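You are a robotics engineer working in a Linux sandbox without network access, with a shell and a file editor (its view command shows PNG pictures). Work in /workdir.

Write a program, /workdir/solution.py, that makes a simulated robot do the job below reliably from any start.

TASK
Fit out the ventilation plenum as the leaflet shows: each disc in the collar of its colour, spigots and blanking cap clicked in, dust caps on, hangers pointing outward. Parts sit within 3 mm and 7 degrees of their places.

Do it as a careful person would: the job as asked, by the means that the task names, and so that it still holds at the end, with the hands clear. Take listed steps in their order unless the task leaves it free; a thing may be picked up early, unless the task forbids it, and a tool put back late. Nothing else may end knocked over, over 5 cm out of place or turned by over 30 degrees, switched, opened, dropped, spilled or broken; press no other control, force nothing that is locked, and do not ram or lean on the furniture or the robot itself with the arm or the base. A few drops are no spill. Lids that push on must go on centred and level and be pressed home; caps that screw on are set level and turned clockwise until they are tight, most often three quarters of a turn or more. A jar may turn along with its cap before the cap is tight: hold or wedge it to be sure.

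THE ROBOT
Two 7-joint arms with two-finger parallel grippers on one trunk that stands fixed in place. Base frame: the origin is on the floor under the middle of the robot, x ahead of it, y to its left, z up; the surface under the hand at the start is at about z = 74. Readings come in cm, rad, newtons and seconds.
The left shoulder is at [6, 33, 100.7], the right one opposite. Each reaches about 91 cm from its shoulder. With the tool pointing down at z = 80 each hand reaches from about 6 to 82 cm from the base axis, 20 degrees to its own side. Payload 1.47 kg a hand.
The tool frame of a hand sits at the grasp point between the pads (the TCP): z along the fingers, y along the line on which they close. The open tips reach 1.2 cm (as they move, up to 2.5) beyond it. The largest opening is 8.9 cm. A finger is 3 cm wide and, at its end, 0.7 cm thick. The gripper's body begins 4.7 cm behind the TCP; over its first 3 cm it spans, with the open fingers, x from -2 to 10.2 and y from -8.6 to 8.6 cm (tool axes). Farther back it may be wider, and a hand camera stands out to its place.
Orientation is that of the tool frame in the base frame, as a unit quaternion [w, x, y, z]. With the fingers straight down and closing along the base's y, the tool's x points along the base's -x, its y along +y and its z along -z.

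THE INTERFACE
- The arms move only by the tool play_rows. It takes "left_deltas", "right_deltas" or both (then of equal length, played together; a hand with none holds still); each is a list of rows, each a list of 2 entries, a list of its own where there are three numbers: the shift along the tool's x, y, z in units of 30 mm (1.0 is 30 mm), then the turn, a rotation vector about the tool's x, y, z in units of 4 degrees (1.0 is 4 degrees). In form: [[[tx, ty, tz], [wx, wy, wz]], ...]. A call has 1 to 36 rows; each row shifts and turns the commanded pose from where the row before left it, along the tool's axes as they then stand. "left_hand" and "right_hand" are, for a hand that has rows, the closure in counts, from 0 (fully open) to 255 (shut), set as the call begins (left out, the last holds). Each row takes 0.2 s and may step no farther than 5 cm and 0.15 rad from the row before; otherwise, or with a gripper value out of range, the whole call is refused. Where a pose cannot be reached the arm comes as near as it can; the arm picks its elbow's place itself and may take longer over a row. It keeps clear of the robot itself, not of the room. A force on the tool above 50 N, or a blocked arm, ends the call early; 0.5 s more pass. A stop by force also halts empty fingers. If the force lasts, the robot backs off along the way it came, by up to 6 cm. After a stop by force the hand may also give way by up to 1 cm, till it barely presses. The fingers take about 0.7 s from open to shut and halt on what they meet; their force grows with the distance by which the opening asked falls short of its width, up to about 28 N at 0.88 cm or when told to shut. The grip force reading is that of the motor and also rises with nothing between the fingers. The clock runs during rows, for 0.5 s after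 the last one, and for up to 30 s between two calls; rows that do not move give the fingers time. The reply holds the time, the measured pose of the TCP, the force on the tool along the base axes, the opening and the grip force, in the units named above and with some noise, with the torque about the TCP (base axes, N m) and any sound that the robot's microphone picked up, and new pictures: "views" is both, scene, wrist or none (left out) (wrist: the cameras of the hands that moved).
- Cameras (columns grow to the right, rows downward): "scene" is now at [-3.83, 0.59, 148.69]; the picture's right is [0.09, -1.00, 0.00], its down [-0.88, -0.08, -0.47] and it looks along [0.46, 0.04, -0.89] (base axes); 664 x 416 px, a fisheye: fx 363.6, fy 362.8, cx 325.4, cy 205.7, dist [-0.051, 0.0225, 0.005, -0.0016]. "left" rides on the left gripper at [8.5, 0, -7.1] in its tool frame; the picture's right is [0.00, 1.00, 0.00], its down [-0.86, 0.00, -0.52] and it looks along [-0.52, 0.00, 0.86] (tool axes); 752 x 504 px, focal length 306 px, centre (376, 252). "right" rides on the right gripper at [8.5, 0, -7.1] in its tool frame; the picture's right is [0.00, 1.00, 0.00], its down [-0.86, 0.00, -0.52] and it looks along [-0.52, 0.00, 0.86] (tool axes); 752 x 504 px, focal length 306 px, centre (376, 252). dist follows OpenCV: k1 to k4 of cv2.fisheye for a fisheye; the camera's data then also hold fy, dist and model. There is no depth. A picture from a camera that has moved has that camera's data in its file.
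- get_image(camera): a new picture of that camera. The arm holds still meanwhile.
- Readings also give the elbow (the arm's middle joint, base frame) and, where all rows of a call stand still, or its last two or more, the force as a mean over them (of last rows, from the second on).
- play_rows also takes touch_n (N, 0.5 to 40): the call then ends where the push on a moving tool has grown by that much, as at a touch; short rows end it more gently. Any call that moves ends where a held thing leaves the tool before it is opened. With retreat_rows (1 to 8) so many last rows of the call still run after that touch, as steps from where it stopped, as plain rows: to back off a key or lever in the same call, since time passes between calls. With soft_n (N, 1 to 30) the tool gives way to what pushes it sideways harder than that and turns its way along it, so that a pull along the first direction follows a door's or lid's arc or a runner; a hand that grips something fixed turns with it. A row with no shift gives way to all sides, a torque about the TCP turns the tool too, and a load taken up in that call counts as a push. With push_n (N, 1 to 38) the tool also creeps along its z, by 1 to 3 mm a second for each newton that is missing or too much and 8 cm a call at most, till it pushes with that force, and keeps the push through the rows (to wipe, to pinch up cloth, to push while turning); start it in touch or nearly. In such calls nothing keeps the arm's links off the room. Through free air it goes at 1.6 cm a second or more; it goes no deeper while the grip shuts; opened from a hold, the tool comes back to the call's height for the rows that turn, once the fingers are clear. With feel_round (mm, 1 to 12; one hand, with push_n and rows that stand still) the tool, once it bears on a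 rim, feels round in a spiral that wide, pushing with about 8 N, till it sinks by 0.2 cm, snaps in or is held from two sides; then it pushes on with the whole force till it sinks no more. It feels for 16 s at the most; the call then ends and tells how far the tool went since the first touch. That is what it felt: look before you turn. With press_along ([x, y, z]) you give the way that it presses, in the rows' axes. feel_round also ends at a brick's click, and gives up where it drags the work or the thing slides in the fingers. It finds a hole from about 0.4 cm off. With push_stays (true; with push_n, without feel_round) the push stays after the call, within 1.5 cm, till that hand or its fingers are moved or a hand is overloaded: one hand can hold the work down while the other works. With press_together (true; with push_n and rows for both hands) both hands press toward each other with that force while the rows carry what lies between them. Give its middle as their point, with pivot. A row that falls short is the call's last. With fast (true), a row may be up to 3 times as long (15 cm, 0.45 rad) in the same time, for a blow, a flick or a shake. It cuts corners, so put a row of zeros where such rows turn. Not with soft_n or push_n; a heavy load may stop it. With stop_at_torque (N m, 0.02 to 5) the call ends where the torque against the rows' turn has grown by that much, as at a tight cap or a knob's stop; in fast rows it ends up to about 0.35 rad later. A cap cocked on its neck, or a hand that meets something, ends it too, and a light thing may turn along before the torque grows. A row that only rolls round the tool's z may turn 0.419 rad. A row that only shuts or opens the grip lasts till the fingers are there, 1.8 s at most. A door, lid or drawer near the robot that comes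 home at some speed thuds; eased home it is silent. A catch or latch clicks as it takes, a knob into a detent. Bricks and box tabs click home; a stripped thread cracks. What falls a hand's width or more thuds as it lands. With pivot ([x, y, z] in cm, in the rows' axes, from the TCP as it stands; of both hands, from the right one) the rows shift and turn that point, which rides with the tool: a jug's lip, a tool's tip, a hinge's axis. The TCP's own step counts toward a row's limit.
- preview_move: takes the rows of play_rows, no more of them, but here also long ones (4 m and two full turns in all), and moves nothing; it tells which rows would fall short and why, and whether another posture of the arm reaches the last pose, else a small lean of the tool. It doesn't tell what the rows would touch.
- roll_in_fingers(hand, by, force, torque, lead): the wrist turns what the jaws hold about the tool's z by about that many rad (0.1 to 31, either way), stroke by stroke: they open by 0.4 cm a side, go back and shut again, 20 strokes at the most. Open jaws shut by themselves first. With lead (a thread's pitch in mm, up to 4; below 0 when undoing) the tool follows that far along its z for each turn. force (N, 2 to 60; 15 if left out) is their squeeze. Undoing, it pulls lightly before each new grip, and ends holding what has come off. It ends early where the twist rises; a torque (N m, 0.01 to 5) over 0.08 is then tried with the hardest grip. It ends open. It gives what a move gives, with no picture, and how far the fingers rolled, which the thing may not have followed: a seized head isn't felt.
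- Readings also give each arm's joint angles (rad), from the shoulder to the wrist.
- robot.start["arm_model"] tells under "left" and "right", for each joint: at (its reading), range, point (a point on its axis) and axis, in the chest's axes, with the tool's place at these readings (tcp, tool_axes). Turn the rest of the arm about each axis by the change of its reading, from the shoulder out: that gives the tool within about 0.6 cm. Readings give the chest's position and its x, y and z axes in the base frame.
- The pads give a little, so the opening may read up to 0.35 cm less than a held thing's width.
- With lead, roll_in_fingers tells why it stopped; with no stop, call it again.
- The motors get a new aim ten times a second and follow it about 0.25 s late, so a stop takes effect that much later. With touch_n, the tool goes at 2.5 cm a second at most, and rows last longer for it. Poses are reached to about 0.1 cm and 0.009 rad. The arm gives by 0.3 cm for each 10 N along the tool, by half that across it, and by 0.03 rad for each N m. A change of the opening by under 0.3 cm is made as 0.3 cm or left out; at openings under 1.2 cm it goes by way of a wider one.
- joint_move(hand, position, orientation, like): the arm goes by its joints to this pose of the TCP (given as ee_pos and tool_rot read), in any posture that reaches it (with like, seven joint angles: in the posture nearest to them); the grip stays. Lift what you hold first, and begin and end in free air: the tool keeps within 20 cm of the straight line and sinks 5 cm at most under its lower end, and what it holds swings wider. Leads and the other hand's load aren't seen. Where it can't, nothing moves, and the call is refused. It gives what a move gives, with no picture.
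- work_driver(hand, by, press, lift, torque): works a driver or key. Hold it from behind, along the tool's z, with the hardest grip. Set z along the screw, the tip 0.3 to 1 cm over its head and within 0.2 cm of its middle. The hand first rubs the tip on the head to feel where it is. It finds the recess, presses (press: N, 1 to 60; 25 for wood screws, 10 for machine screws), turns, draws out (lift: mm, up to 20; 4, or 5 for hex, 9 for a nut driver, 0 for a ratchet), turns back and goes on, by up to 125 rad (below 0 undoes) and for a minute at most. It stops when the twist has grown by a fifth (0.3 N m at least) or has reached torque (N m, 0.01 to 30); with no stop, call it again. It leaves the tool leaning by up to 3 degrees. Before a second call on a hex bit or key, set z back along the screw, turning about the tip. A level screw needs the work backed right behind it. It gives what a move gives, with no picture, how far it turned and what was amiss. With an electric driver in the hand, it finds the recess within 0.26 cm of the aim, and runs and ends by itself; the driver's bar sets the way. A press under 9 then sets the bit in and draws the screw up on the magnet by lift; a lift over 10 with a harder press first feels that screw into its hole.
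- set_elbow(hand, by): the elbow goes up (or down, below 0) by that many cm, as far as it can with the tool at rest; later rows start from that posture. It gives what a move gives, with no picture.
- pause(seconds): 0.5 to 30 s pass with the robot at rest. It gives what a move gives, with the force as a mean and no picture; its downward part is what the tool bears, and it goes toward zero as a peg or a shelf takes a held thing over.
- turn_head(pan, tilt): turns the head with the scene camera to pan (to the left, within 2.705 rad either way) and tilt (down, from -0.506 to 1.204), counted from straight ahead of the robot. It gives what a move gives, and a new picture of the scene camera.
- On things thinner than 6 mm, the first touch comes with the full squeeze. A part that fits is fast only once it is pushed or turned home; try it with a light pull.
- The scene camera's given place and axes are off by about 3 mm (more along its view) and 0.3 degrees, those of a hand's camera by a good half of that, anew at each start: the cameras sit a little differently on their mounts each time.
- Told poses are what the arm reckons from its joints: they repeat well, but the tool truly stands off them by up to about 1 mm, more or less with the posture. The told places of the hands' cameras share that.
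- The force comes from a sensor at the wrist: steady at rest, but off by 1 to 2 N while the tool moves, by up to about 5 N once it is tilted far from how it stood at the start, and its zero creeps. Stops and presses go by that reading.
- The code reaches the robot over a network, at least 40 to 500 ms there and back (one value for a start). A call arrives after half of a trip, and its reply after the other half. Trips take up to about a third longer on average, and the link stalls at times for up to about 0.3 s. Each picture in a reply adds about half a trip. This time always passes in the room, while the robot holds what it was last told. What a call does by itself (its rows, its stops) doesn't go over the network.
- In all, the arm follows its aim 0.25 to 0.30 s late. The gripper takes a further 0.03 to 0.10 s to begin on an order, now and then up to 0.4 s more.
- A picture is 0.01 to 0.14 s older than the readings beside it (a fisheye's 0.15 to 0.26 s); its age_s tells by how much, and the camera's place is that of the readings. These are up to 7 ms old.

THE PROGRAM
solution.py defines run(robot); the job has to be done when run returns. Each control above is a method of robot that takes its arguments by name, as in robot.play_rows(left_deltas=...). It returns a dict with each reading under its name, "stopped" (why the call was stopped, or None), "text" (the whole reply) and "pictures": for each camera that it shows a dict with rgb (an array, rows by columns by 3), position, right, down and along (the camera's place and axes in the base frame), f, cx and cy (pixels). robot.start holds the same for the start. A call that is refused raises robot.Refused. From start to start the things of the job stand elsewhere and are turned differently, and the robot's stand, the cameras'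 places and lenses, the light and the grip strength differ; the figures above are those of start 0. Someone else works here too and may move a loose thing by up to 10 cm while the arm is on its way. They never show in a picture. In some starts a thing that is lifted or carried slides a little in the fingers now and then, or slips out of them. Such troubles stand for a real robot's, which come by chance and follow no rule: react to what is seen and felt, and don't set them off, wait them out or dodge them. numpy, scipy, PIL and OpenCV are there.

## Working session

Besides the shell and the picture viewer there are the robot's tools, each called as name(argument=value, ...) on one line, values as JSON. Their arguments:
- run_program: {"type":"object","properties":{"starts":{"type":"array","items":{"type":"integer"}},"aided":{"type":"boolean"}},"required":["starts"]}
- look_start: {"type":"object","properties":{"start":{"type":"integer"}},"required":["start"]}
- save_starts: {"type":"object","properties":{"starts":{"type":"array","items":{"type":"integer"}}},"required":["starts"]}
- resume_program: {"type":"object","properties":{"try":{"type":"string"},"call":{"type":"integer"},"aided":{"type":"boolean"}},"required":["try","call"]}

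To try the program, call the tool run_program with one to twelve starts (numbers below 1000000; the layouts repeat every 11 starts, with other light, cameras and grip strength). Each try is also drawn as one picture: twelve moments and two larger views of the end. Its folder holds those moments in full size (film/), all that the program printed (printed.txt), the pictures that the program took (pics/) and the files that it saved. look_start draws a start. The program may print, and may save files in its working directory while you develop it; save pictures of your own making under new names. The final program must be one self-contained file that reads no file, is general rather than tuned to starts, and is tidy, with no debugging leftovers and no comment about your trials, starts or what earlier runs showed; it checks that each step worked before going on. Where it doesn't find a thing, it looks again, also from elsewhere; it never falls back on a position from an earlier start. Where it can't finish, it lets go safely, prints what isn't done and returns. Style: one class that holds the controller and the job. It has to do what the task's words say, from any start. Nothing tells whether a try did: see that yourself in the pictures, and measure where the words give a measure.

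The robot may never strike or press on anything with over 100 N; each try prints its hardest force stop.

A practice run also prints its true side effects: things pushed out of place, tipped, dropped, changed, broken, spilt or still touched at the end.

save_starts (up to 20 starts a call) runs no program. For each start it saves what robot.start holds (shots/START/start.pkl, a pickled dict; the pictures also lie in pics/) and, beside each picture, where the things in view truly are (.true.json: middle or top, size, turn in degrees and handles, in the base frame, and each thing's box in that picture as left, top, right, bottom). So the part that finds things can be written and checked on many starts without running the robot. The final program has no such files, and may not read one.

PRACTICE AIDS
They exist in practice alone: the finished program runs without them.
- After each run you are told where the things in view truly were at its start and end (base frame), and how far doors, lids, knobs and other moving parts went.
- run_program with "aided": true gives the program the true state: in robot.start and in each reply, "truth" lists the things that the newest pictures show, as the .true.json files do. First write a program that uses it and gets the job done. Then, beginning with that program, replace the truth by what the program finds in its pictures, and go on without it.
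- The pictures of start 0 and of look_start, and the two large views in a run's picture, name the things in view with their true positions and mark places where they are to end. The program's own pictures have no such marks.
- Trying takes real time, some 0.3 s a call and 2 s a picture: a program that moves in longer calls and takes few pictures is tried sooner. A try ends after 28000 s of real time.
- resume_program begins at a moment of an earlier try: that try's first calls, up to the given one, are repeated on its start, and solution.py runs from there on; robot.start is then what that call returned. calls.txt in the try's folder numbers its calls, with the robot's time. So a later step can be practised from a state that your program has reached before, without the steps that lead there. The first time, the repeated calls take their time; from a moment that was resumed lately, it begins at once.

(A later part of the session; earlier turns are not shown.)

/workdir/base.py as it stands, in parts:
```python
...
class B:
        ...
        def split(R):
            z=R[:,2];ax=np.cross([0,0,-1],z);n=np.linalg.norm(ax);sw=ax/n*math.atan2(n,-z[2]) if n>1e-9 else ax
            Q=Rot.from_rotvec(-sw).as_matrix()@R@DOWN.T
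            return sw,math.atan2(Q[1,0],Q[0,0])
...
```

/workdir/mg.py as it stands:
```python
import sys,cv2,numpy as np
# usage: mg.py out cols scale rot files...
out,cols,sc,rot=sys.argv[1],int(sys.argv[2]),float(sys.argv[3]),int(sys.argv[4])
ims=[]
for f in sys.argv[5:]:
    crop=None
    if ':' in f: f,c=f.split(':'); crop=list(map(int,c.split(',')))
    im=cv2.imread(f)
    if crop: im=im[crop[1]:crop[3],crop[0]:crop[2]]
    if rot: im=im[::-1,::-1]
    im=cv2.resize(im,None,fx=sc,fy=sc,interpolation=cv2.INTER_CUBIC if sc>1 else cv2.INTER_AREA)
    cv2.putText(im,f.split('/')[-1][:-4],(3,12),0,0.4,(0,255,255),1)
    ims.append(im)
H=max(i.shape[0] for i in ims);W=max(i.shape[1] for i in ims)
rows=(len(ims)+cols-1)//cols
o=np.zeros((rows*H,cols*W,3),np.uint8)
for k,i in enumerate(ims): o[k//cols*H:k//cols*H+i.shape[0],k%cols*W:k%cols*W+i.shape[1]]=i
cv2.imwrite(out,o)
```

View /workdir/v/chk_a.png

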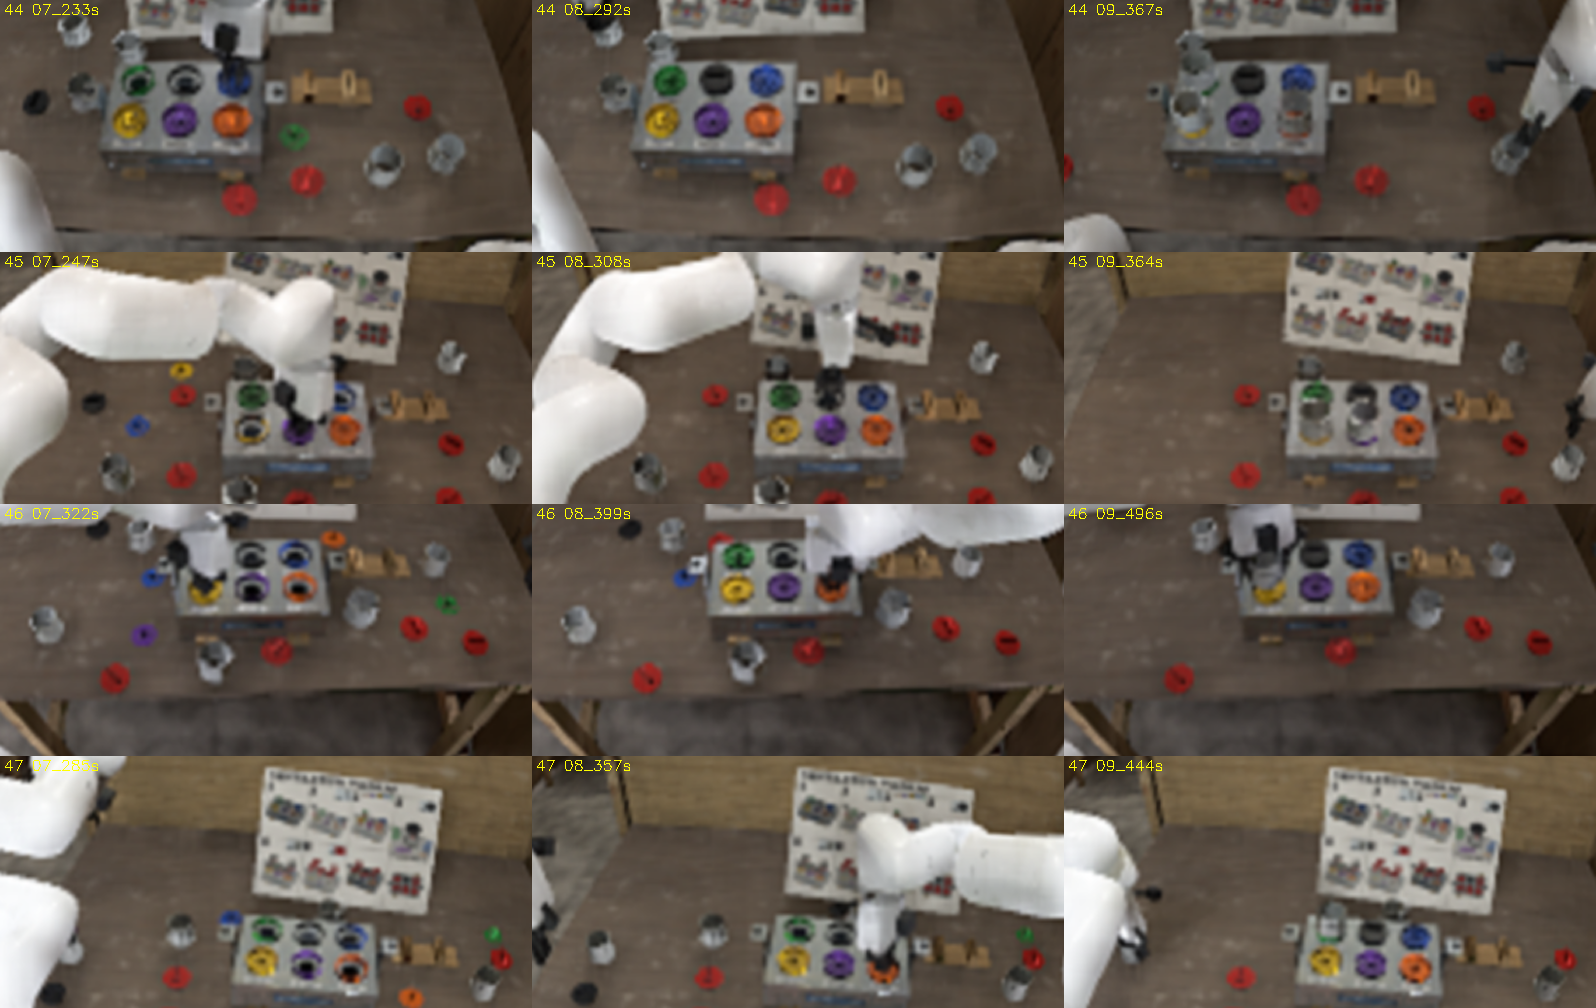

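```bash
cd /workdir; grep -n "def " solution.py | sed -n 1,200p; grep -n "def run" -A25 solution.py | tail -80
```

```text
24:def pose(position=(0, 0, 0), turn=(0, 0, 0)):
33:def spin(axis, degrees):
37:def inverse(T):
41:def apply(T, points):
49:def lifted(T, height):
53:def turn_of(T):
57:def from_quaternion(position, quaternion):
62:def quaternion_of(T):
67:def turn_between(A, B):
71:def tilt_of(T):
75:def gap(A, B):
80:def stepped(T, step, frame):
85:def unit(vectors):
89:def grid(*axes):
93:def span(limit, step):
98:def circle(radius, count, height=0.0):
105:def edge_samples(points, tangents, one_face, other_face):
110:def block(x, y, z, spacing=0.35):
123:def tube(outer, inner, z, centre=(0, 0), sides=48, spacing=0.4):
136:def marking(points, tangents):
141:def ring(radius, count, centre):
145:def shape(*solids, markings=()):
152:def middle_of(thing):
156:def hidden(body, T, points, eye, margin):
177:def resting(body, turn, centre):
190:def tip_reach(opening):
196:def fingers(narrow, wide):
214:def hand_points(narrow, wide):
252:def rests(body, tilts, period, step, centre=None, height=0.0):
259:def tumbles(body, lying, rolls):
266:def grasp(point, lean, bite, width):
271:def grip(width, play, period, choices):
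278:def top_grip(width, floor, bite, period, headings=(0,)):
288:def rim_grip(width, height, period):
295:def cross_grip(width, middles, closing, bite):
302:def hanger_grip(points, leans, bites, blind_cost):
309:def straddle(opening):
320:def fingertips(body, T):
389:def log_levels(colours):
394:def develop(picture, hand, tool, opening, mount):
411:def clear_of(view, hulls, margin):
420:def hulls_of(things):
424:def project(view, points):
429:def lookup(image, pixels):
436:def bench_level(views):
445:def sort_colours(view, bench):
457:def showing(view, pixels, colour):
467:def colour_share(views, points, colour, others=()):
478:def coloured(views, part, others):
492:def outline(view, body, T, others=()):
510:def unexplained(view, things):
520:def agreement(view, pixels, normals):
527:def match_shifts(views, body, T, shifts, others=()):
539:def best_match(views, body, T, frame, turns, shifts, others=(), caution=1):
549:def edge_terms(view, body, T, others, reach):
575:def jacobian(terms, frame):
581:def stiffness(slack):
586:def fit(views, body, T, slack, others=(), frame=None, reaches=(4, 3, 2, 2, 1.5)):
602:def askew(kind, T):
607:def laid_flat(kind, body, T, level):
615:def settle(views, kind, body, T, level, others):
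627:def calibrate(views, T, mounts):
656:def cells_of(points):
661:def points_of(mask, height):
666:def paint(image, points, value):
672:def region(points):
676:def brush(radius):
680:def grown(mask, radius):
685:def around(point, radius):
689:def patches(mask):
695:def colour_map(views, colour, area, height, others=()):
701:def height_map(things, ground, omit=None):
710:def widened(heights, margin):
714:def headroom(heights, tools, points):
725:def find_plenum(views):
745:def collar_colours(views, plenum):
753:def find_bench(views, plenum):
758:    def extent(places, filled):
765:def find_leaflet(views, area, plenum):
774:    def foot(heading):
785:def clearest(views, point, others, count):
787:    def shows(view):
794:def find_things(views, kind, colour, area, level, others):
815:def tiles(places):
824:def find_fallen(views, kind, colour, area, level, others, perched):
863:def arm_model(start, hand):
874:def postures(arm, tools):
897:def strain(arm, tools):
906:def within_reach(arm, tools):
917:def forearm_room(arm, heights, tools):
925:def way_between(A, B, roll=0.0, count=90):
933:def arched(way, levels):
942:def eased(way, pace):
953:def rows_along(way):
968:def easiest(plans):
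972:def new_part(name, colour, T):
980:    def __init__(self, robot):
996:    def call(self, control, **arguments):
1003:    def reading(self, name, hand=None):
1006:    def tool(self, hand=None):
1009:    def holds(self, grip):
1012:    def play(self, rows, opening=None, **options):
1025:    def follow(self, ways, opening=None):
1034:    def shift(self, by):
1037:    def safe_levels(self, tools, opening, clearance):
1047:    def raised(self, tools, opening=None):
1053:    def cross_over(self, goal, opening):
1065:    def travel(self, goal, opening=None):
1074:    def lower(self, goal, force):
1084:    def push(self, force, rows=(STILL,) * 6, **options):
1088:    def set_opening(self, opening):
1091:    def park(self):
1101:    def use(self, hand):
1109:    def things(self):
1112:    def besides(self, part):
1115:    def view_from(self, picture, hand):
1121:    def look(self):
1124:    def look_at(self, point, turn=0, distance=44):
1138:    def views_around(self, point):
1143:    def find_workplace(self):
1175:    def list_seats(self, colours):
1176:        def add(name, colour, place, heading):
1186:    def empty_seats(self, name, colour=None):
1189:    def missing(self, name, colour):
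1194:    def admit(self, views, name, colour, found, least):
1204:    def in_seats(self, views, name, colour):
1215:    def take_stock(self, views, area, stale=False, fallen=None):
1232:    def look_around(self, name):
1241:    def views_of_bench(self):
1252:    def reach_costs(self, hand, tools):
1264:    def site(self, T, part=None, seat=None, things=None):
1271:    def efforts(self, site, hand, grip):
1291:    def route(self, source, target, grips, hands=SIDES):
1308:    def room_at(self, points, things):
1313:    def free_spots(self):
1323:    def detour(self, source, targets):
1339:    def righting(self, source):
1362:    def way_out(self, source):
1399:    def way_round(self, source):
1411:    def hemmed_in(self, part):
1420:    def freeing(self, part):
1422:        def distance(other):
1428:    def plan(self, seats):
1454:    def locate(self, part):
1463:    def approach(self, plan):
1472:    def reach_down(self, tool, beyond, force, tolerance):
1478:    def drag(self, plan):
1486:    def pick(self, plan):
1506:    def measure_held(self, view, caution):
1515:    def let_go(self, T, back=0):
1524:    def set_down(self, goal):
1536:    def line_up(self, goal, caution):
1547:    def enter(self, home):
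1551:        def height():
1561:    def press_home(self, home):
1575:    def insert(self, seat, goal):
1589:    def sits(self, part, views):
1599:    def carry_out(self, plan):
1610:    def do_step(self, name):
1633:    def withdraw(self):
1642:    def run(self):
1654:def run(robot):
1642:    def run(self):
1643-        try:
1644-            self.find_workplace()
1645-            for name in KINDS:
1646-                self.do_step(name)
1647-            print("The plenum is fitted out.")
1648-        except (LookupError, *self.setbacks) as reason:
1649-            left = [f"{seat.colour} {seat.name}" for seat in self.seats if not seat.part]
1650-            print(f"Not finished, as {reason}. Not fitted: {', '.join(left) or 'all parts'}.")
1651-        self.withdraw()
1652-
1653-
1654:def run(robot):
1655-    PlenumJob(robot).run()
```

```bash
cd /workdir; python3 - <<'E'
import cv2,glob,numpy as np
H={'yellow':(20,32),'orange':(8,19),'green':(50,85),'blue':(100,120),'purple':(125,150)}
for s in range(44,55):
    best=[]
    for f in sorted(glob.glob(f'runs/031_start{s}/pics/*_[lr]*.png')):
        im=cv2.imread(f); h=cv2.cvtColor(im,cv2.COLOR_BGR2HSV)
        a=[]
        for k,(lo,hi) in H.items():
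            m=((h[...,0]>=lo)&(h[...,0]<=hi)&(h[...,1]>(150 if k in('yellow','orange') else 90))&(h[...,2]>(110 if k in('yellow','orange') else 40))).astype(np.uint8)
            m=cv2.morphologyEx(m,cv2.MORPH_OPEN,np.ones((7,7),np.uint8))
            a.append(int(m.sum()))
        best.append((np.log(np.array(a)+30).sum(),f,a))
    best.sort(reverse=True)
    print(s,[(b[1].split('/')[-1],b[2]) for b in best[:2]])
    open(f'v/best{s}.txt','w').write(best[0][1])
E
python3 mg.py v/chk_h.png 3 0.7 1 $(for s in $(seq 44 54); do cat v/best$s.txt; echo; done)
```

```text
44 [('189_left.png', [2724, 5195, 14807, 7729, 7220]), ('129_left.png', [4725, 9045, 6247, 3309, 11330])]
45 [('165_left.png', [4010, 9571, 11214, 6477, 8951]), ('171_left.png', [3035, 5902, 6681, 5461, 5834])]
46 [('196_right.png', [7183, 3777, 9553, 5598, 8690]), ('203_right.png', [4919, 3356, 9883, 3760, 5751])]
47 [('165_left.png', [4715, 4128, 6603, 5825, 6786]), ('230_left.png', [3145, 8606, 3304, 9085, 5804])]
48 [('163_left.png', [6975, 8489, 14195, 14815, 6436]), ('192_left.png', [3533, 5601, 15134, 7361, 7174])]
49 [('175_right.png', [12249, 4853, 1615, 12573, 10037]), ('159_left.png', [5481, 2392, 6406, 14426, 5431])]
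50 [('181_left.png', [4298, 8946, 6279, 7476, 8233]), ('152_left.png', [1853, 9654, 7830, 12811, 5732])]
51 [('131_left.png', [4536, 6915, 9505, 2264, 6433]), ('198_left.png', [1512, 7899, 2497, 11237, 5929])]
52 [('144_left.png', [3866, 8603, 15695, 2017, 6122]), ('160_left.png', [2807, 11475, 11247, 2783, 5649])]
53 [('217_left.png', [1732, 10395, 10673, 6592, 4848]), ('157_left.png', [3169, 10622, 4886, 3245, 5712])]
54 [('219_left.png', [1986, 10351, 10175, 6968, 4533]), ('145_left.png', [3141, 2649, 8083, 5017, 6029])]
```

View /workdir/v/chk_h.png

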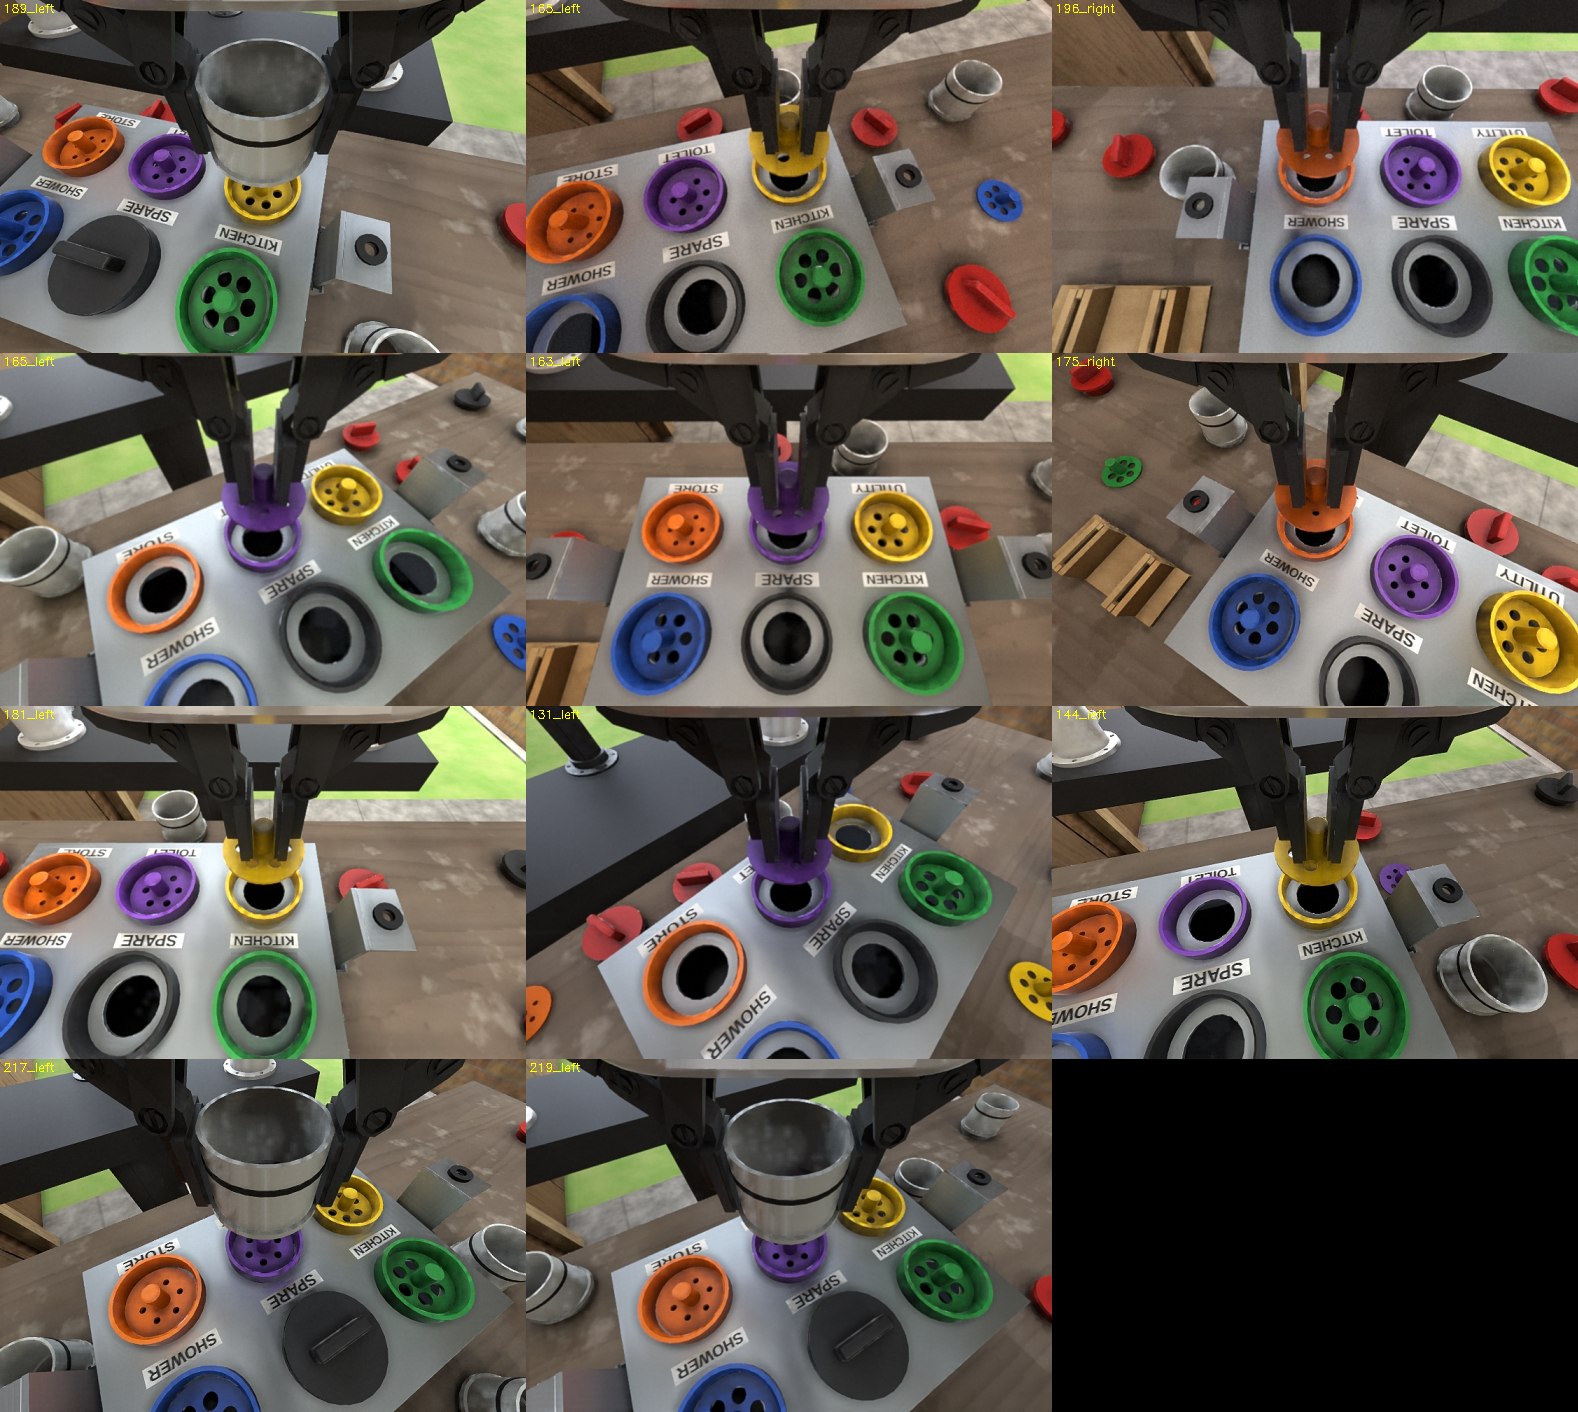

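```bash
cd /workdir; sed -n 975,1655p solution.py
```

```text
class PlenumJob:
    """The controller and the job. A move that fails raises RuntimeError; the job then looks again and goes on."""

    def __init__(self, robot):
        self.robot, self.state = robot, dict(robot.start)
        self.setbacks = (RuntimeError, ValueError, robot.Refused)
        self.arms = {hand: arm_model(robot.start, hand) for hand in SIDES}
        self.mounts = {hand: np.eye(4) for hand in SIDES}
        self.hand, self.held = "left", None
        self.plenum, self.bench, self.bench_levels = None, None, {}
        self.fixtures, self.parts, self.seats = [], [], []
        self.doubt = None  # a place that needs a new look before the job goes on
        self.click_due = False  # whether a part that clicks is still to be pressed home, or has popped out
        self.tried = []  # tool poses that have been tried; others are preferred next time
        self.shortfalls = {hand: [] for hand in SIDES}  # places that each wrist has failed to reach
        self.viewpoints = itertools.cycle((0, 35, -35))

    # ------------------------------------------------------------ moving

    def call(self, control, **arguments):
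        reply = getattr(self.robot, control)(**arguments)
        self.state.update(reply)
        for sound in re.findall("snap|click|pop", "".join(re.findall("(?m)^heard.*", reply["text"]))):
            self.click_due = sound == "pop"
        return reply

    def reading(self, name, hand=None):
        return self.state[f"{hand or self.hand}_{name}"]

    def tool(self, hand=None):
        return from_quaternion(self.reading("ee_pos", hand), self.reading("tool_rot", hand))

    def holds(self, grip):
        return abs(self.reading("grip_width") - grip.width) < 0.4

    def play(self, rows, opening=None, **options):
        """Play rows with the working hand; gives why they were stopped, if they were."""
        if opening is not None:
            options[self.hand + "_hand"] = int(np.clip(round((FULL_OPENING - opening) / 0.035), 0, 255))
        for first in range(0, len(rows), 36):
            reply = self.call("play_rows", **{self.hand + "_deltas": rows[first:first + 36]}, **options)
            if self.held and not self.holds(self.held.grip):
                self.held, self.doubt = None, apply(self.tool() @ self.held.in_hand, self.held.part.body.middle)
                raise RuntimeError("the part left the fingers")
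            if reply["stopped"]:
                return reply["stopped"]
        return None

    def follow(self, ways, opening=None):
        """Go along some ways through free air, more slowly with a part in the hand."""
        arm, pace = self.arms[self.hand], 0.6 if self.held else 1.0
        stops = [T for way in ways for T in eased(way, pace)]
        rows = rows_along([self.tool(), *within_reach(arm, np.array(stops))]) if stops else [STILL]
        stopped = self.play(rows, opening, fast=True)
        if stopped:
            raise RuntimeError(stopped)

    def shift(self, by):
        self.follow([way_between(self.tool(), pose(by) @ self.tool())])

    def safe_levels(self, tools, opening, clearance):
        """The heights at which these poses keep the hand, and what it holds, clear of everything."""
        narrow, wide = sorted((self.reading("grip_width"), opening or self.reading("grip_width")))
        points = hand_points(math.floor(narrow), math.ceil(wide))
        if self.held:
            points = np.vstack([points, apply(self.held.in_hand, self.held.part.body.corners)])
        floor = np.float32(BENCH_HEIGHT + (TALLEST_PART if self.fixtures else LEAFLET_TOP))
        heights = widened(height_map(self.things(), floor), clearance)
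        return tools[:, 2, 3] + clearance - headroom(heights, tools, points)

    def raised(self, tools, opening=None):
        """These poses, each raised as far as it needs to be clear of everything."""
        tools = np.array(tools)
        tools[:, 2, 3] = np.maximum(tools[:, 2, 3], self.safe_levels(tools, opening, CLEARANCE))
        return tools

    def cross_over(self, goal, opening):
        """Go straight up, across over all that stands between, and straight down to the goal."""
        start, arm = self.tool(), self.arms[self.hand]
        roll = postures(arm, goal[None])[0][0, 6] - self.reading("joint angles")[6]
        way = way_between(start, goal, roll * arm.roll_sense)
        clearance = SWING_CLEARANCE if gap(start, goal) > 5 or turn_between(start, goal) > 20 else CLEARANCE
        way = arched(way, self.safe_levels(way, opening, clearance))
        way = arched(way, self.safe_levels(within_reach(arm, way), opening, clearance))
        if opening and way[0, 2, 3] > start[2, 3] + 1:
            self.shift((way[0] - start)[:3, 3])
        self.follow([way_between(self.tool(), way[0]), way, way_between(way[-1], goal)], opening)

    def travel(self, goal, opening=None):
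        """Go to the goal; if the arm falls short on the way, set out once more from there."""
        for _ in range(2):
            self.cross_over(goal, opening)
            if "out of reach" not in self.state["text"]:
                return
            if "other arm" in self.state["text"]:
                self.shift((3, 7 * SIDES[self.hand], 1))

    def lower(self, goal, force):
        """Go slowly down to the goal, ending at a touch; gives how far above it the tool ended."""
        start = self.tool()
        if gap(start, goal) > 2 or turn_between(start, goal) > 10:
            self.shortfalls[self.hand].append(apply(goal, WRIST))
            raise RuntimeError("the arm falls short")
        way = way_between(start, goal, count=2 + int(np.linalg.norm((goal - start)[:3, 3]) / 0.45))
        self.play(rows_along(way), touch_n=force)
        return self.tool()[2, 3] - goal[2, 3]

    def push(self, force, rows=(STILL,) * 6, **options):
        """Push straight down."""
        self.play(list(rows), push_n=force, press_along=(-self.tool()[2, :3]).tolist(), **options)

    def set_opening(self, opening):
        self.play([STILL], opening)

    def park(self):
        """Take the working hand up and aside, with its elbow up again."""
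        goal = pose(PARKED * (1, SIDES[self.hand], 1)) @ spin("z", 180) @ DOWN
        self.travel(goal)
        if gap(self.tool(), goal) > 8:
            raise RuntimeError("the hand does not get clear")
        if abs(self.reading("joint angles")[2]) > 0.3:
            self.call("joint_move", hand=self.hand, position=goal[:3, 3].tolist(), orientation=quaternion_of(goal),
                      like=postures(self.arms[self.hand], goal[None])[0][0].tolist())

    def use(self, hand):
        """Make a hand the working one."""
        if hand != self.hand or abs(self.reading("joint angles")[2]) > 0.7:
            self.park()
        self.hand = hand

    # ------------------------------------------------------------ looking

    def things(self):
        return self.fixtures + self.parts + [seat.part for seat in self.seats if seat.part]

    def besides(self, part):
        return [thing for thing in self.things() if thing is not part]

    def view_from(self, picture, hand):
        view = develop(picture, hand, self.tool(hand), self.reading("grip_width", hand), self.mounts[hand])
        if hand in self.bench_levels:
            sort_colours(view, self.bench_levels[hand])
        return view

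    def look(self):
        return self.view_from(self.call("get_image", camera=self.hand)["pictures"][self.hand], self.hand)

    def look_at(self, point, turn=0, distance=44):
        """Views of a point, one or none, from above and facing the shoulder, or turned so far from that."""
        arm = self.arms[self.hand]
        inward = arm.points[0] - point
        heading = pose(point) @ spin("z", math.degrees(math.atan2(inward[1], inward[0])) + turn)
        back = DOWN @ pose(-CAMERA) @ spin("y", -CAMERA_SLANT) @ pose(-distance * UP) @ spin("y", CAMERA_SLANT)
        tools = self.raised([heading @ spin("y", CAMERA_SLANT - slant) @ back
                             for slant in (16, 28, 5, 40, -5, -15, -25)], FULL_OPENING)
        reachable = tools[np.isfinite(self.reach_costs(self.hand, tools))]
        if not len(reachable):
            return []
        self.travel(reachable[0], FULL_OPENING)
        return [self.look()]

    def views_around(self, point):
        """Views of a point from three sides, other ones each time."""
        turn = next(self.viewpoints)
        return [view for aside in (-70, 0, 70) for view in self.look_at(point, turn + aside, 36)]

    def find_workplace(self):
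        """Find the plenum, set the cameras right by it, and map the bench with all that is on it."""
        views = [self.view_from(self.robot.start["pictures"][hand], hand) for hand in SIDES]
        self.hand = "right"
        self.park()
        for turn in (0, 60, -60):
            for hand, side in SIDES.items():
                self.use(hand)
                views += [view for x in (70, 50, 28) for view in self.look_at((x, 12 * side, BENCH_HEIGHT), turn)]
                self.bench_levels[hand] = bench_level([view for view in views if view.hand == hand])
            for view in views:
                sort_colours(view, self.bench_levels[view.hand])
            T = find_plenum(views)
            if T is not None:
                break
        else:
            raise RuntimeError("the plenum is not in sight")
        for hand in reversed(SIDES):
            self.use(hand)
            views += self.look_at(apply(T, (0, 0, LID)), 80 * SIDES[hand], 34)
            views += [view for x in (12, -16) for view in self.look_at(apply(T, (x, 42 * SIDES[hand], 0)))]
        T, self.mounts = calibrate(views, T, self.mounts)
        self.plenum, self.bench = Record(body=PLENUM, pose=T), find_bench(views, T)
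        leaflet = find_leaflet(views, self.bench, self.plenum)
        self.fixtures = [self.plenum] + ([] if leaflet is None else [Record(body=LEAFLET_ROOM, pose=leaflet)])
        self.fixtures += [Record(body=RACK, pose=rack) for rack, support in find_things(
            views, RACK_KIND, "wood", grown(self.bench, -3), T[2, 3], self.fixtures)[:1] if support > 0.25]
        self.list_seats(collar_colours(views, T))
        self.take_stock(views, self.bench)
        if len(self.parts) < len(self.seats):
            self.take_stock(self.views_of_bench(), self.bench)

    def list_seats(self, colours):
        def add(name, colour, place, heading):
            T = self.plenum.pose @ pose((*place, KINDS[name].seat)) @ spin("z", heading)
            self.seats.append(Record(name=name, colour=colour, pose=T, part=None))
        for side in SIDES.values():
            add("hanger", "grey", (0, 13.85 * side), 90 * side)
        for place, colour in zip(COLLARS, colours):
            stack = {"disc": colour, "spigot": "grey", "dust cap": "red"}
            for name, shade in ({"blanking cap": "black"} if colour == "black" else stack).items():
                add(name, shade, place, 90)

    def empty_seats(self, name, colour=None):
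        return [seat for seat in self.seats if not seat.part and seat.name == name and colour in (None, seat.colour)]

    def missing(self, name, colour):
        """How many parts of a sort are still needed beyond those that are known."""
        known = sum((part.name, part.colour) == (name, colour) for part in self.parts)
        return len(self.empty_seats(name, colour)) - known

    def admit(self, views, name, colour, found, least):
        """Count the best of what was found among the loose parts, as far as such parts are missing."""
        for T, support in sorted(found, key=lambda item: -item[1]):
            part = new_part(name, colour, T)
            apart = all(np.linalg.norm(middle_of(other) - middle_of(part)) > 3 for other in self.parts)
            if apart and support > least and self.missing(name, colour):
                if askew(part.kind, T) > TUMBLED:
                    part.views = clearest(views, middle_of(part), self.things(), 3)
                self.parts.append(part)

    def in_seats(self, views, name, colour):
        """Fitted poses and their support for parts that have fallen into an open seat."""
        others = self.things()
        for seat in self.empty_seats(name):
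            part = new_part(name, colour, seat.pose)
            T = best_match(views, part.body, seat.pose, seat.pose, grid([0], [0], span(90, 10)),
                           grid([0], [0], np.arange(0, part.kind.entry + 0.5, 0.2)), others)
            part.pose, support = fit(views, part.body, T, (0.3, 0.3, 0.3, 3, 3, 3), others)
            if support > SIGHTED and coloured(views, part, others) > 0.5:
                yield part.pose, support

    def take_stock(self, views, area, stale=False, fallen=None):
        """Find the missing parts in an area, the grey ones last, as they are the hardest to tell.

        Those known in its stale share are found anew. The kind that may have fallen is sought lying in any way.
        """
        self.parts = [part for part in self.parts if not lookup(area & stale, cells_of(middle_of(part)))]
        area, level = area & grown(self.bench, -1), self.plenum.pose[2, 3]
        for name in ("disc", "dust cap", "spigot", "blanking cap", "hanger"):
            for colour in (colour for colour in KINDS[name].bodies if self.missing(name, colour)):
                search = (views, KINDS[name], colour, area, level, self.things())
                found = find_things(*search)
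                if name == fallen:
                    found += [*find_fallen(*search, perched=False), *self.in_seats(views, name, colour)]
                self.admit(views, name, colour, found, SIGHTED if colour == "grey" else 0.3)
                if name == fallen and self.missing(name, colour):
                    self.admit(views, name, colour, find_fallen(*search, perched=True), CERTAIN)

    def look_around(self, name):
        """Take stock around the place in doubt, where a part of this kind may have fallen."""
        point, self.doubt = np.r_[self.doubt[:2], BENCH_HEIGHT], None
        if point[1] * SIDES[self.hand] < -15:
            self.use("left" if point[1] > 0 else "right")
        views = self.views_around(point)
        if len(views) > 1:
            self.take_stock(views, around(point, 26), around(point, 16), name)

    def views_of_bench(self):
        """Views of the whole bench, other ones each time."""
        views, turn = [], 2 * next(self.viewpoints)
        for hand in sorted(SIDES, key=lambda hand: hand != self.hand):
            self.use(hand)
            for x, y in ((-18, 14), (14, 14), (14, 42), (-18, 42)):
                views += self.look_at(apply(self.plenum.pose, (x, y * SIDES[hand], 0)), turn * SIDES[hand], 40)
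        return views

    # ------------------------------------------------------------ planning

    def reach_costs(self, hand, tools):
        """How awkward each tool pose is for a hand; infinite where it is out of reach or near the parked arm."""
        points = apply(tools, [(0, 0, 0), (5, 0, -7), (0, 0, -14), WRIST])
< truncated lines 281-398 >
...rags = drags[np.linalg.norm(drags[:, :2], axis=1) > 2.5]
        lengths = 7 + np.linalg.norm(drags / (5, 5, 40), axis=1)
        lengths += (room - self.room_at(apply(pivot, drags), self.besides(part))).clip(min=0)
        least = min((self.efforts(source, hand, touch)[:, 0] + touch.costs).min() for hand in SIDES)
        for length, (x, y, turn) in zip(np.sort(lengths), drags[lengths.argsort()]):
            if least + length + 0.5 >= best.cost:
                break
            way = way_between(pivot, pivot @ pose((x, y, 0)) @ spin("z", turn), count=13) @ inverse(pivot) @ start
            outlines = apply(way, part.body.edges[:, 0])
            overlaps = (lookup(source.maps[0], cells_of(outlines)) > outlines[..., 2] + 0.3).sum(1)
            if overlaps[-1] or overlaps.max() > overlaps[0] + 2:
                continue
            stops = [Record(pose=T, maps=source.maps, costs={}) for T in way[3::3]]
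            for hand in SIDES:
                costs = self.efforts(source, hand, touch)[:, 0]
                for stop in stops:
                    if np.isfinite(costs).any():
                        costs = np.maximum(costs, self.efforts(stop, hand, touch)[:, 0])
                costs = costs + touch.costs + length
                if costs.min() < best.cost:
                    costs += 2 * min(self.efforts(stops[-1], taker, grip).min()
                                     for taker in SIDES for grip in part.kind.grips)
                if costs.min() < best.cost:
                    best = Record(cost=costs.min(), hand=hand, grip=touch, grasp=touch.tools[costs.argmin(), 0],
                                  source=source, target=None, moves=way @ inverse(start))
        return best

    def way_round(self, source):
        """The easiest move on the bench that brings a part nearer to being fitted."""
        part = source.part
        seats = self.empty_seats(part.name, part.colour)
        plan = self.detour(source, [self.site(seat.pose, seat=seat) for seat in seats])
        tumbled = askew(part.kind, part.pose) > TUMBLED
        if plan.cost > 10 and tumbled:
            plan = easiest([plan, self.righting(source)])
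        if plan.cost == np.inf or plan.cost > 8 and part.name == "hanger" and not tumbled:
            plan = easiest([plan, self.way_out(source)])
        return plan

    def hemmed_in(self, part):
        """Whether the fingers will be short of room for a part when the plenum is built up as far as its step."""
        before = list(KINDS)[:list(KINDS).index(part.name)]
        things = self.fixtures + [other for other in self.parts if other is not part and other.name not in before]
        things += [new_part(seat.name, seat.colour, seat.pose) for seat in self.seats
                   if seat.name in before + [part.name]]
        source = self.site(part.pose, part, things=things)
        return all(self.efforts(source, hand, grip).min() > 2 for grip in part.kind.grips for hand in SIDES)

    def freeing(self, part):
        """A move on the bench that helps to get at a part: its own if there is one, else that of a neighbour."""
        def distance(other):
            return np.linalg.norm(middle_of(other) - middle_of(part))
        plans = (self.way_round(self.site(other.pose, other))
                 for other in sorted(self.parts, key=distance) if distance(other) < 13)
        return next((plan for plan in plans if plan.cost < np.inf), Record(cost=np.inf))

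    def plan(self, seats):
        """The next move: free any part that would be hard to get at later, clear the plenum, fit the easiest part."""
        for part in self.parts:
            plan = self.freeing(part) if not part.weighed and self.hemmed_in(part) else Record(cost=np.inf)
            if plan.cost < np.inf:
                return plan
            part.weighed = True
        targets = [self.site(seat.pose, seat=seat) for seat in seats]
        loose = [part for part in self.parts if part.name == seats[0].name]
        on_top = [part for part in loose if middle_of(part)[2] > BENCH_HEIGHT + LID - 1]
        sources = [self.site(part.pose, part) for part in on_top or loose]
        plans = [[self.route(source, target, source.part.kind.grips[:source.part.colour == target.seat.colour])
                  for target in targets] for source in sources]
        pairing = min(itertools.permutations(range(len(targets)), len(sources)),
                      key=lambda order: sum(min(row[i].cost, 20) for row, i in zip(plans, order)))
        best = easiest(row[i] for row, i in zip(plans, pairing))
        for source in sources:
            if best.cost > 6:
                best = easiest([best, self.way_round(source) if best.cost < np.inf else self.freeing(source.part)])
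        if best.cost == np.inf:
            self.doubt = middle_of(sources[0].part)
            raise RuntimeError("there is no way to take the part")
        return best

    # ------------------------------------------------------------ handling parts

    def locate(self, part):
        """Measure a loose part from close by; if it has tumbled, the views in which it was found count too."""
        views, others = [self.look(), *part.views], self.besides(part)
        T = best_match(views, part.body, part.pose, pose(middle_of(part)), grid([0], [0], span(30, 5)),
                       grid(span(0.6, 0.1), span(0.6, 0.1), [0]), others)
        part.pose, support = settle(views, part.kind, part.body, T, self.plenum.pose[2, 3], others)
        if support < SIGHTED or part.views and coloured(views[:1], part, others) < 0.4:
            raise RuntimeError("the part is not where it was")

    def approach(self, plan):
        """Bring the plan's hand over its part, and measure that."""
        part = plan.source.part
        self.use(plan.hand)
        self.doubt = middle_of(part)
        stand_off = lifted(part.pose @ plan.grasp @ pose(-4 * UP), 6)
        self.travel(self.raised([stand_off], plan.grip.opening)[0], plan.grip.opening)
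        self.locate(part)

    def reach_down(self, tool, beyond, force, tolerance):
        """Lower the fingers to a pose, or to a touch up to so far beyond it."""
        self.travel(lifted(tool, 5))
        if self.lower(lifted(tool, -beyond), force) - beyond > tolerance:
            raise RuntimeError("something is in the fingers' way")

    def drag(self, plan):
        """Press the fingertips on a part and slide it over the bench."""
        self.approach(plan)
        self.reach_down(plan.source.part.pose @ plan.grasp, 1, 3, 1)
        self.push(5, [STILL] * 2 + rows_along(plan.moves @ self.tool()))
        self.doubt = apply(plan.moves[-1], self.doubt)
        self.shift(8 * UP)

    def pick(self, plan):
        """Take the plan's part; gives the pose in which it is to be left."""
        part, expected = plan.source.part, middle_of(plan.source.part)
        self.approach(plan)
        renewed = self.route(self.site(part.pose, part), plan.target, [plan.grip], [plan.hand])
        if renewed.cost < np.inf:
            plan = renewed
        elif np.linalg.norm(middle_of(part) - expected) > 0.3:
            raise RuntimeError("there is no room for the fingers")
        self.reach_down(part.pose @ plan.grasp, 0, 6, 0.35)
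        self.set_opening(0)
        if not self.holds(plan.grip):
            self.set_opening(plan.grip.opening)
            raise RuntimeError("the fingers missed the part")
        in_hand = inverse(plan.grasp)
        in_hand[::2, 3] = (inverse(self.tool()) @ part.pose)[::2, 3]
        self.parts = [other for other in self.parts if other is not part]
        self.held, self.doubt = Record(part=part, grip=plan.grip, in_hand=in_hand), None
        return plan.goal

    def measure_held(self, view, caution):
        """See how the part sits in the fingers; it may have slid. One view tells little of its distance."""
        body, sight = self.held.part.body, view.tool @ pose(1.5 * UP) @ spin("y", -CAMERA_SLANT - 3)
        T = best_match([view], body, view.tool @ self.held.in_hand, sight, grid([0], span(12, 3), [0]),
                       grid(span(1.2, 0.05), [0], span(0.9, 0.3)), caution=caution)
        T, support = fit([view], body, T, (0.2, 0.01, 1 / caution ** 2, 0.1, 0.3, 0.3), frame=sight)
        if support > 0.33:
            self.held.in_hand = inverse(view.tool) @ T

    def let_go(self, T, back=0):
        """Open the fingers, draw them back so far and rise; gives the part, which is left at this pose."""
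        held, self.held = self.held, None
        held.part.pose, held.part.views, self.doubt = T, [], apply(T, held.part.body.middle)
        self.set_opening(held.grip.opening)
        clear = self.tool() @ pose(-back * UP)
        self.follow([way_between(self.tool(), clear), way_between(clear, lifted(clear, 10))])
        return held.part

    def set_down(self, goal):
        """Put the held part on the bench; the place that it came from is known to be free."""
        tool = goal @ inverse(self.held.in_hand)
        self.travel(lifted(tool, 4))
        if self.lower(lifted(tool, -1), 4) > 2 and goal is not self.held.part.pose:
            self.doubt = goal[:3, 3]
            raise RuntimeError("something lies where the part was to go")
        doubt, topples = self.doubt, askew(self.held.part.kind, goal) > 5
        self.parts.append(self.let_go(goal, 4 * topples))
        if not topples:
            self.doubt = doubt

    def line_up(self, goal, caution):
        """Hold the part over its seat and measure both; gives the tool's pose for the part to be home."""
        held = self.held
        self.travel(self.raised([lifted(goal, held.part.kind.entry + 4) @ inverse(held.in_hand)])[0])
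        view = self.look()
        self.measure_held(view, caution)
        others = self.besides(self.plenum) + [Record(body=held.part.body, pose=view.tool @ held.in_hand)]
        plenum, _ = fit([view], PLENUM, self.plenum.pose, (0.05, 0.05, 0.005, 0, 0, 0.1), others, goal,
                        (3, 3, 2, 2, 1.5))
        return plenum @ inverse(self.plenum.pose) @ goal @ inverse(held.in_hand)

    def enter(self, home):
        """Lower the part into the mouth of its seat, feeling for it if need be; gives whether it went in."""
        kind = self.held.part.kind

        def height():
            return self.tool()[2, 3] - home[2, 3]
        self.travel(lifted(home, kind.entry + 2.2))
        if self.lower(lifted(home, -0.3), 4) > 0.7:
            self.push(10, [STILL] * 16)
        if height() > kind.inside:
            self.push(10, feel_round=5)
            self.lower(lifted(self.tool(), -0.3 - height()), 6)
        return height() < kind.inside

    def press_home(self, home):
        """Push the held part home; gives whether it is there, rather than short of its click or past its seat.

        Where a click stays out, a harder push follows, and then a light pull tells whether the part is fast.
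        """
        kind = self.held.part.kind
        self.push(CLICK_FORCE if self.click_due else kind.push)
        if self.click_due:
            self.lower(lifted(self.tool(), -1.5), CLICK_FORCE)
        if self.click_due and kind.clicks:
            pull = way_between(self.tool(), lifted(self.tool(), 0.6), count=13)
            self.click_due = not self.play(rows_along(pull), touch_n=4)
        return not self.click_due if kind.clicks else self.tool()[2, 3] > home[2, 3] - 1.3

    def insert(self, seat, goal):
        """Fit the held part in its seat, and check that it is there."""
        origin, kind = self.held.part.pose, self.held.part.kind
        self.click_due |= kind.clicks
        inside = np.linalg.norm((origin - goal)[:3, 3]) < 0.6 and tilt_of(origin) < 4
        homes = (self.line_up(goal, caution) for caution in (10, 3, 10)[:kind.tries])
        if not (inside and self.press_home(self.tool())) and not any(
                self.enter(home) and self.press_home(home) for home in homes):
            raise RuntimeError("the part does not go home")
        part = self.let_go(goal)
        if not self.sits(part, [self.look()]) and not self.sits(part, self.views_around(middle_of(part))):
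            raise RuntimeError("the part is not in its seat")
        seat.part, self.doubt = part, None

    def sits(self, part, views):
        """Whether the views show a part at its place, where it may lean a little."""
        others = self.things()
        T = best_match(views, part.body, part.pose, part.pose, grid([0], span(3, 1), [0]), np.zeros((1, 3)), others)
        T, support = fit(views, part.body, T, (0.1, 0.1, 0.1, 0.5, 0.5, 3), others)
        moved = np.linalg.norm((T - part.pose)[:3, 3])
        return support > SIGHTED and moved < 0.4 and coloured(views, part, others) > 0.5

    # ------------------------------------------------------------ the steps

    def carry_out(self, plan):
        try:
            if plan.target is None:
                self.drag(plan)
            elif plan.target.seat:
                self.insert(plan.target.seat, self.pick(plan))
            else:
                self.set_down(self.pick(plan))
        finally:
            self.tried.append(plan.source.pose @ plan.grasp)

    def do_step(self, name):
        """Fill all seats of a kind."""
        searches = 0
        for _ in range(40):
            seats, loose = self.empty_seats(name), sum(part.name == name for part in self.parts)
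            if not seats:
                return
            try:
                if self.held:
                    self.set_down(self.held.part.pose)
                elif self.doubt is not None:
                    self.look_around(name)
                elif loose < len(seats) and searches < (1 if loose else 5):
                    searches += 1
                    self.take_stock(self.views_of_bench(), self.bench, searches > 1, name)
                elif loose:
                    self.carry_out(self.plan(seats))
                else:
                    raise LookupError(f"a {name} is nowhere to be seen")
            except self.setbacks as setback:
                print(f"{name}: {setback}")
        raise LookupError(f"no way was found to fit a {name}")

    def withdraw(self):
        """Put back what the hand still holds, and take the hand clear."""
        try:
            if self.held:
                self.set_down(self.held.part.pose)
            self.park()
        except self.setbacks as setback:
            print(f"withdrawing: {setback}")

    def run(self):
        try:
            self.find_workplace()
            for name in KINDS:
                self.do_step(name)
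            print("The plenum is fitted out.")
        except (LookupError, *self.setbacks) as reason:
            left = [f"{seat.colour} {seat.name}" for seat in self.seats if not seat.part]
            print(f"Not finished, as {reason}. Not fitted: {', '.join(left) or 'all parts'}.")
        self.withdraw()


def run(robot):
    PlenumJob(robot).run()
```

```bash
cd /workdir; cat runs/031_start44/pics/181_left.json; python3 - <<'E'
import cv2,glob,numpy as np
H={'yellow':(19,32),'orange':(6,18),'green':(50,85),'blue':(100,120),'purple':(125,150)}
for s in range(44,55):
    best=[]
    for f in sorted(glob.glob(f'runs/031_start{s}/pics/*_[lr]*.png')):
        im=cv2.imread(f); h=cv2.cvtColor(im,cv2.COLOR_BGR2HSV)
        a=[];cs=[]
        for k,(lo,hi) in H.items():
            m=((h[...,0]>=lo)&(h[...,0]<=hi)&(h[...,1]>(150 if k in('yellow','orange') else 90))&(h[...,2]>(90 if k in('yellow','orange') else 30))).astype(np.uint8)
            m=cv2.morphologyEx(m,cv2.MORPH_CLOSE,np.ones((5,5),np.uint8))
            n,l,st,c=cv2.connectedComponentsWithStats(m)
            if n<2: a.append(0);continue
            i=1+st[1:,4].argmax()
            pts=np.argwhere(l==i)[:,::-1].astype(np.int32)
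            ha=cv2.contourArea(cv2.convexHull(pts))+1
            edge=st[i,0]==0 or st[i,1]==0 or st[i,0]+st[i,2]>=752 or st[i,1]+st[i,3]>=504
            a.append(st[i,4]*(0.3 if edge else 1) if st[i,4]/ha>0.72 else 0)
        best.append((np.log(np.array(a).clip(0,4000)+10).sum(),f,[int(x) for x in a]))
    best.sort(reverse=True)
    print(s,[(b[1].split('/')[-1],b[2]) for b in best[:2]])
    open(f'v/best{s}.txt','w').write(best[0][1])
E
python3 mg.py v/chk_h.png 3 0.7 1 $(for s in $(seq 44 54); do cat v/best$s.txt; echo; done)
```

```text
{"position": [46.89, 5.65, 101.46], "right": [-1.0, -0.0019, -0.0025], "down": [-0.003, 0.8521, 0.5235], "along": [0.0011, 0.5235, -0.8521], "f": 305.8, "cx": 376.0, "cy": 252.0, "age_s": 0.071}44 [('189_left.png', [4418, 6633, 4733, 2518, 7584]), ('181_left.png', [3556, 3309, 3189, 3275, 6845])]
45 [('200_left.png', [3350, 3774, 3023, 3469, 6664]), ('208_left.png', [1252, 14247, 8778, 1712, 4898])]
46 [('233_left.png', [3818, 9545, 3224, 9079, 6258]), ('227_left.png', [4833, 12431, 760, 11992, 7606])]
47 [('230_left.png', [3899, 10038, 3439, 9504, 6227]), ('224_left.png', [4852, 13065, 752, 12118, 7766])]
48 [('170_left.png', [5796, 6126, 8705, 9240, 5891]), ('192_left.png', [4639, 6685, 4753, 2390, 7472])]
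49 [('211_left.png', [3237, 3855, 2912, 3456, 6464]), ('181_right.png', [9546, 5750, 1492, 7931, 7041])]
50 [('232_left.png', [3633, 3747, 3029, 3460, 6545]), ('225_left.png', [4225, 5028, 152, 4529, 7813])]
51 [('198_left.png', [3285, 3567, 3070, 3525, 6685]), ('167_left.png', [1242, 3523, 1940, 6735, 1612])]
52 [('195_left.png', [3707, 3855, 3241, 3602, 6996]), ('181_left.png', [442, 2185, 3914, 5600, 3680])]
53 [('209_left.png', [3538, 3795, 3285, 3720, 7033]), ('217_left.png', [3759, 12505, 11967, 2094, 5159])]
54 [('211_left.png', [2914, 7182, 3875, 7026, 5924]), ('196_right.png', [4297, 2053, 6122, 5218, 4713])]
```

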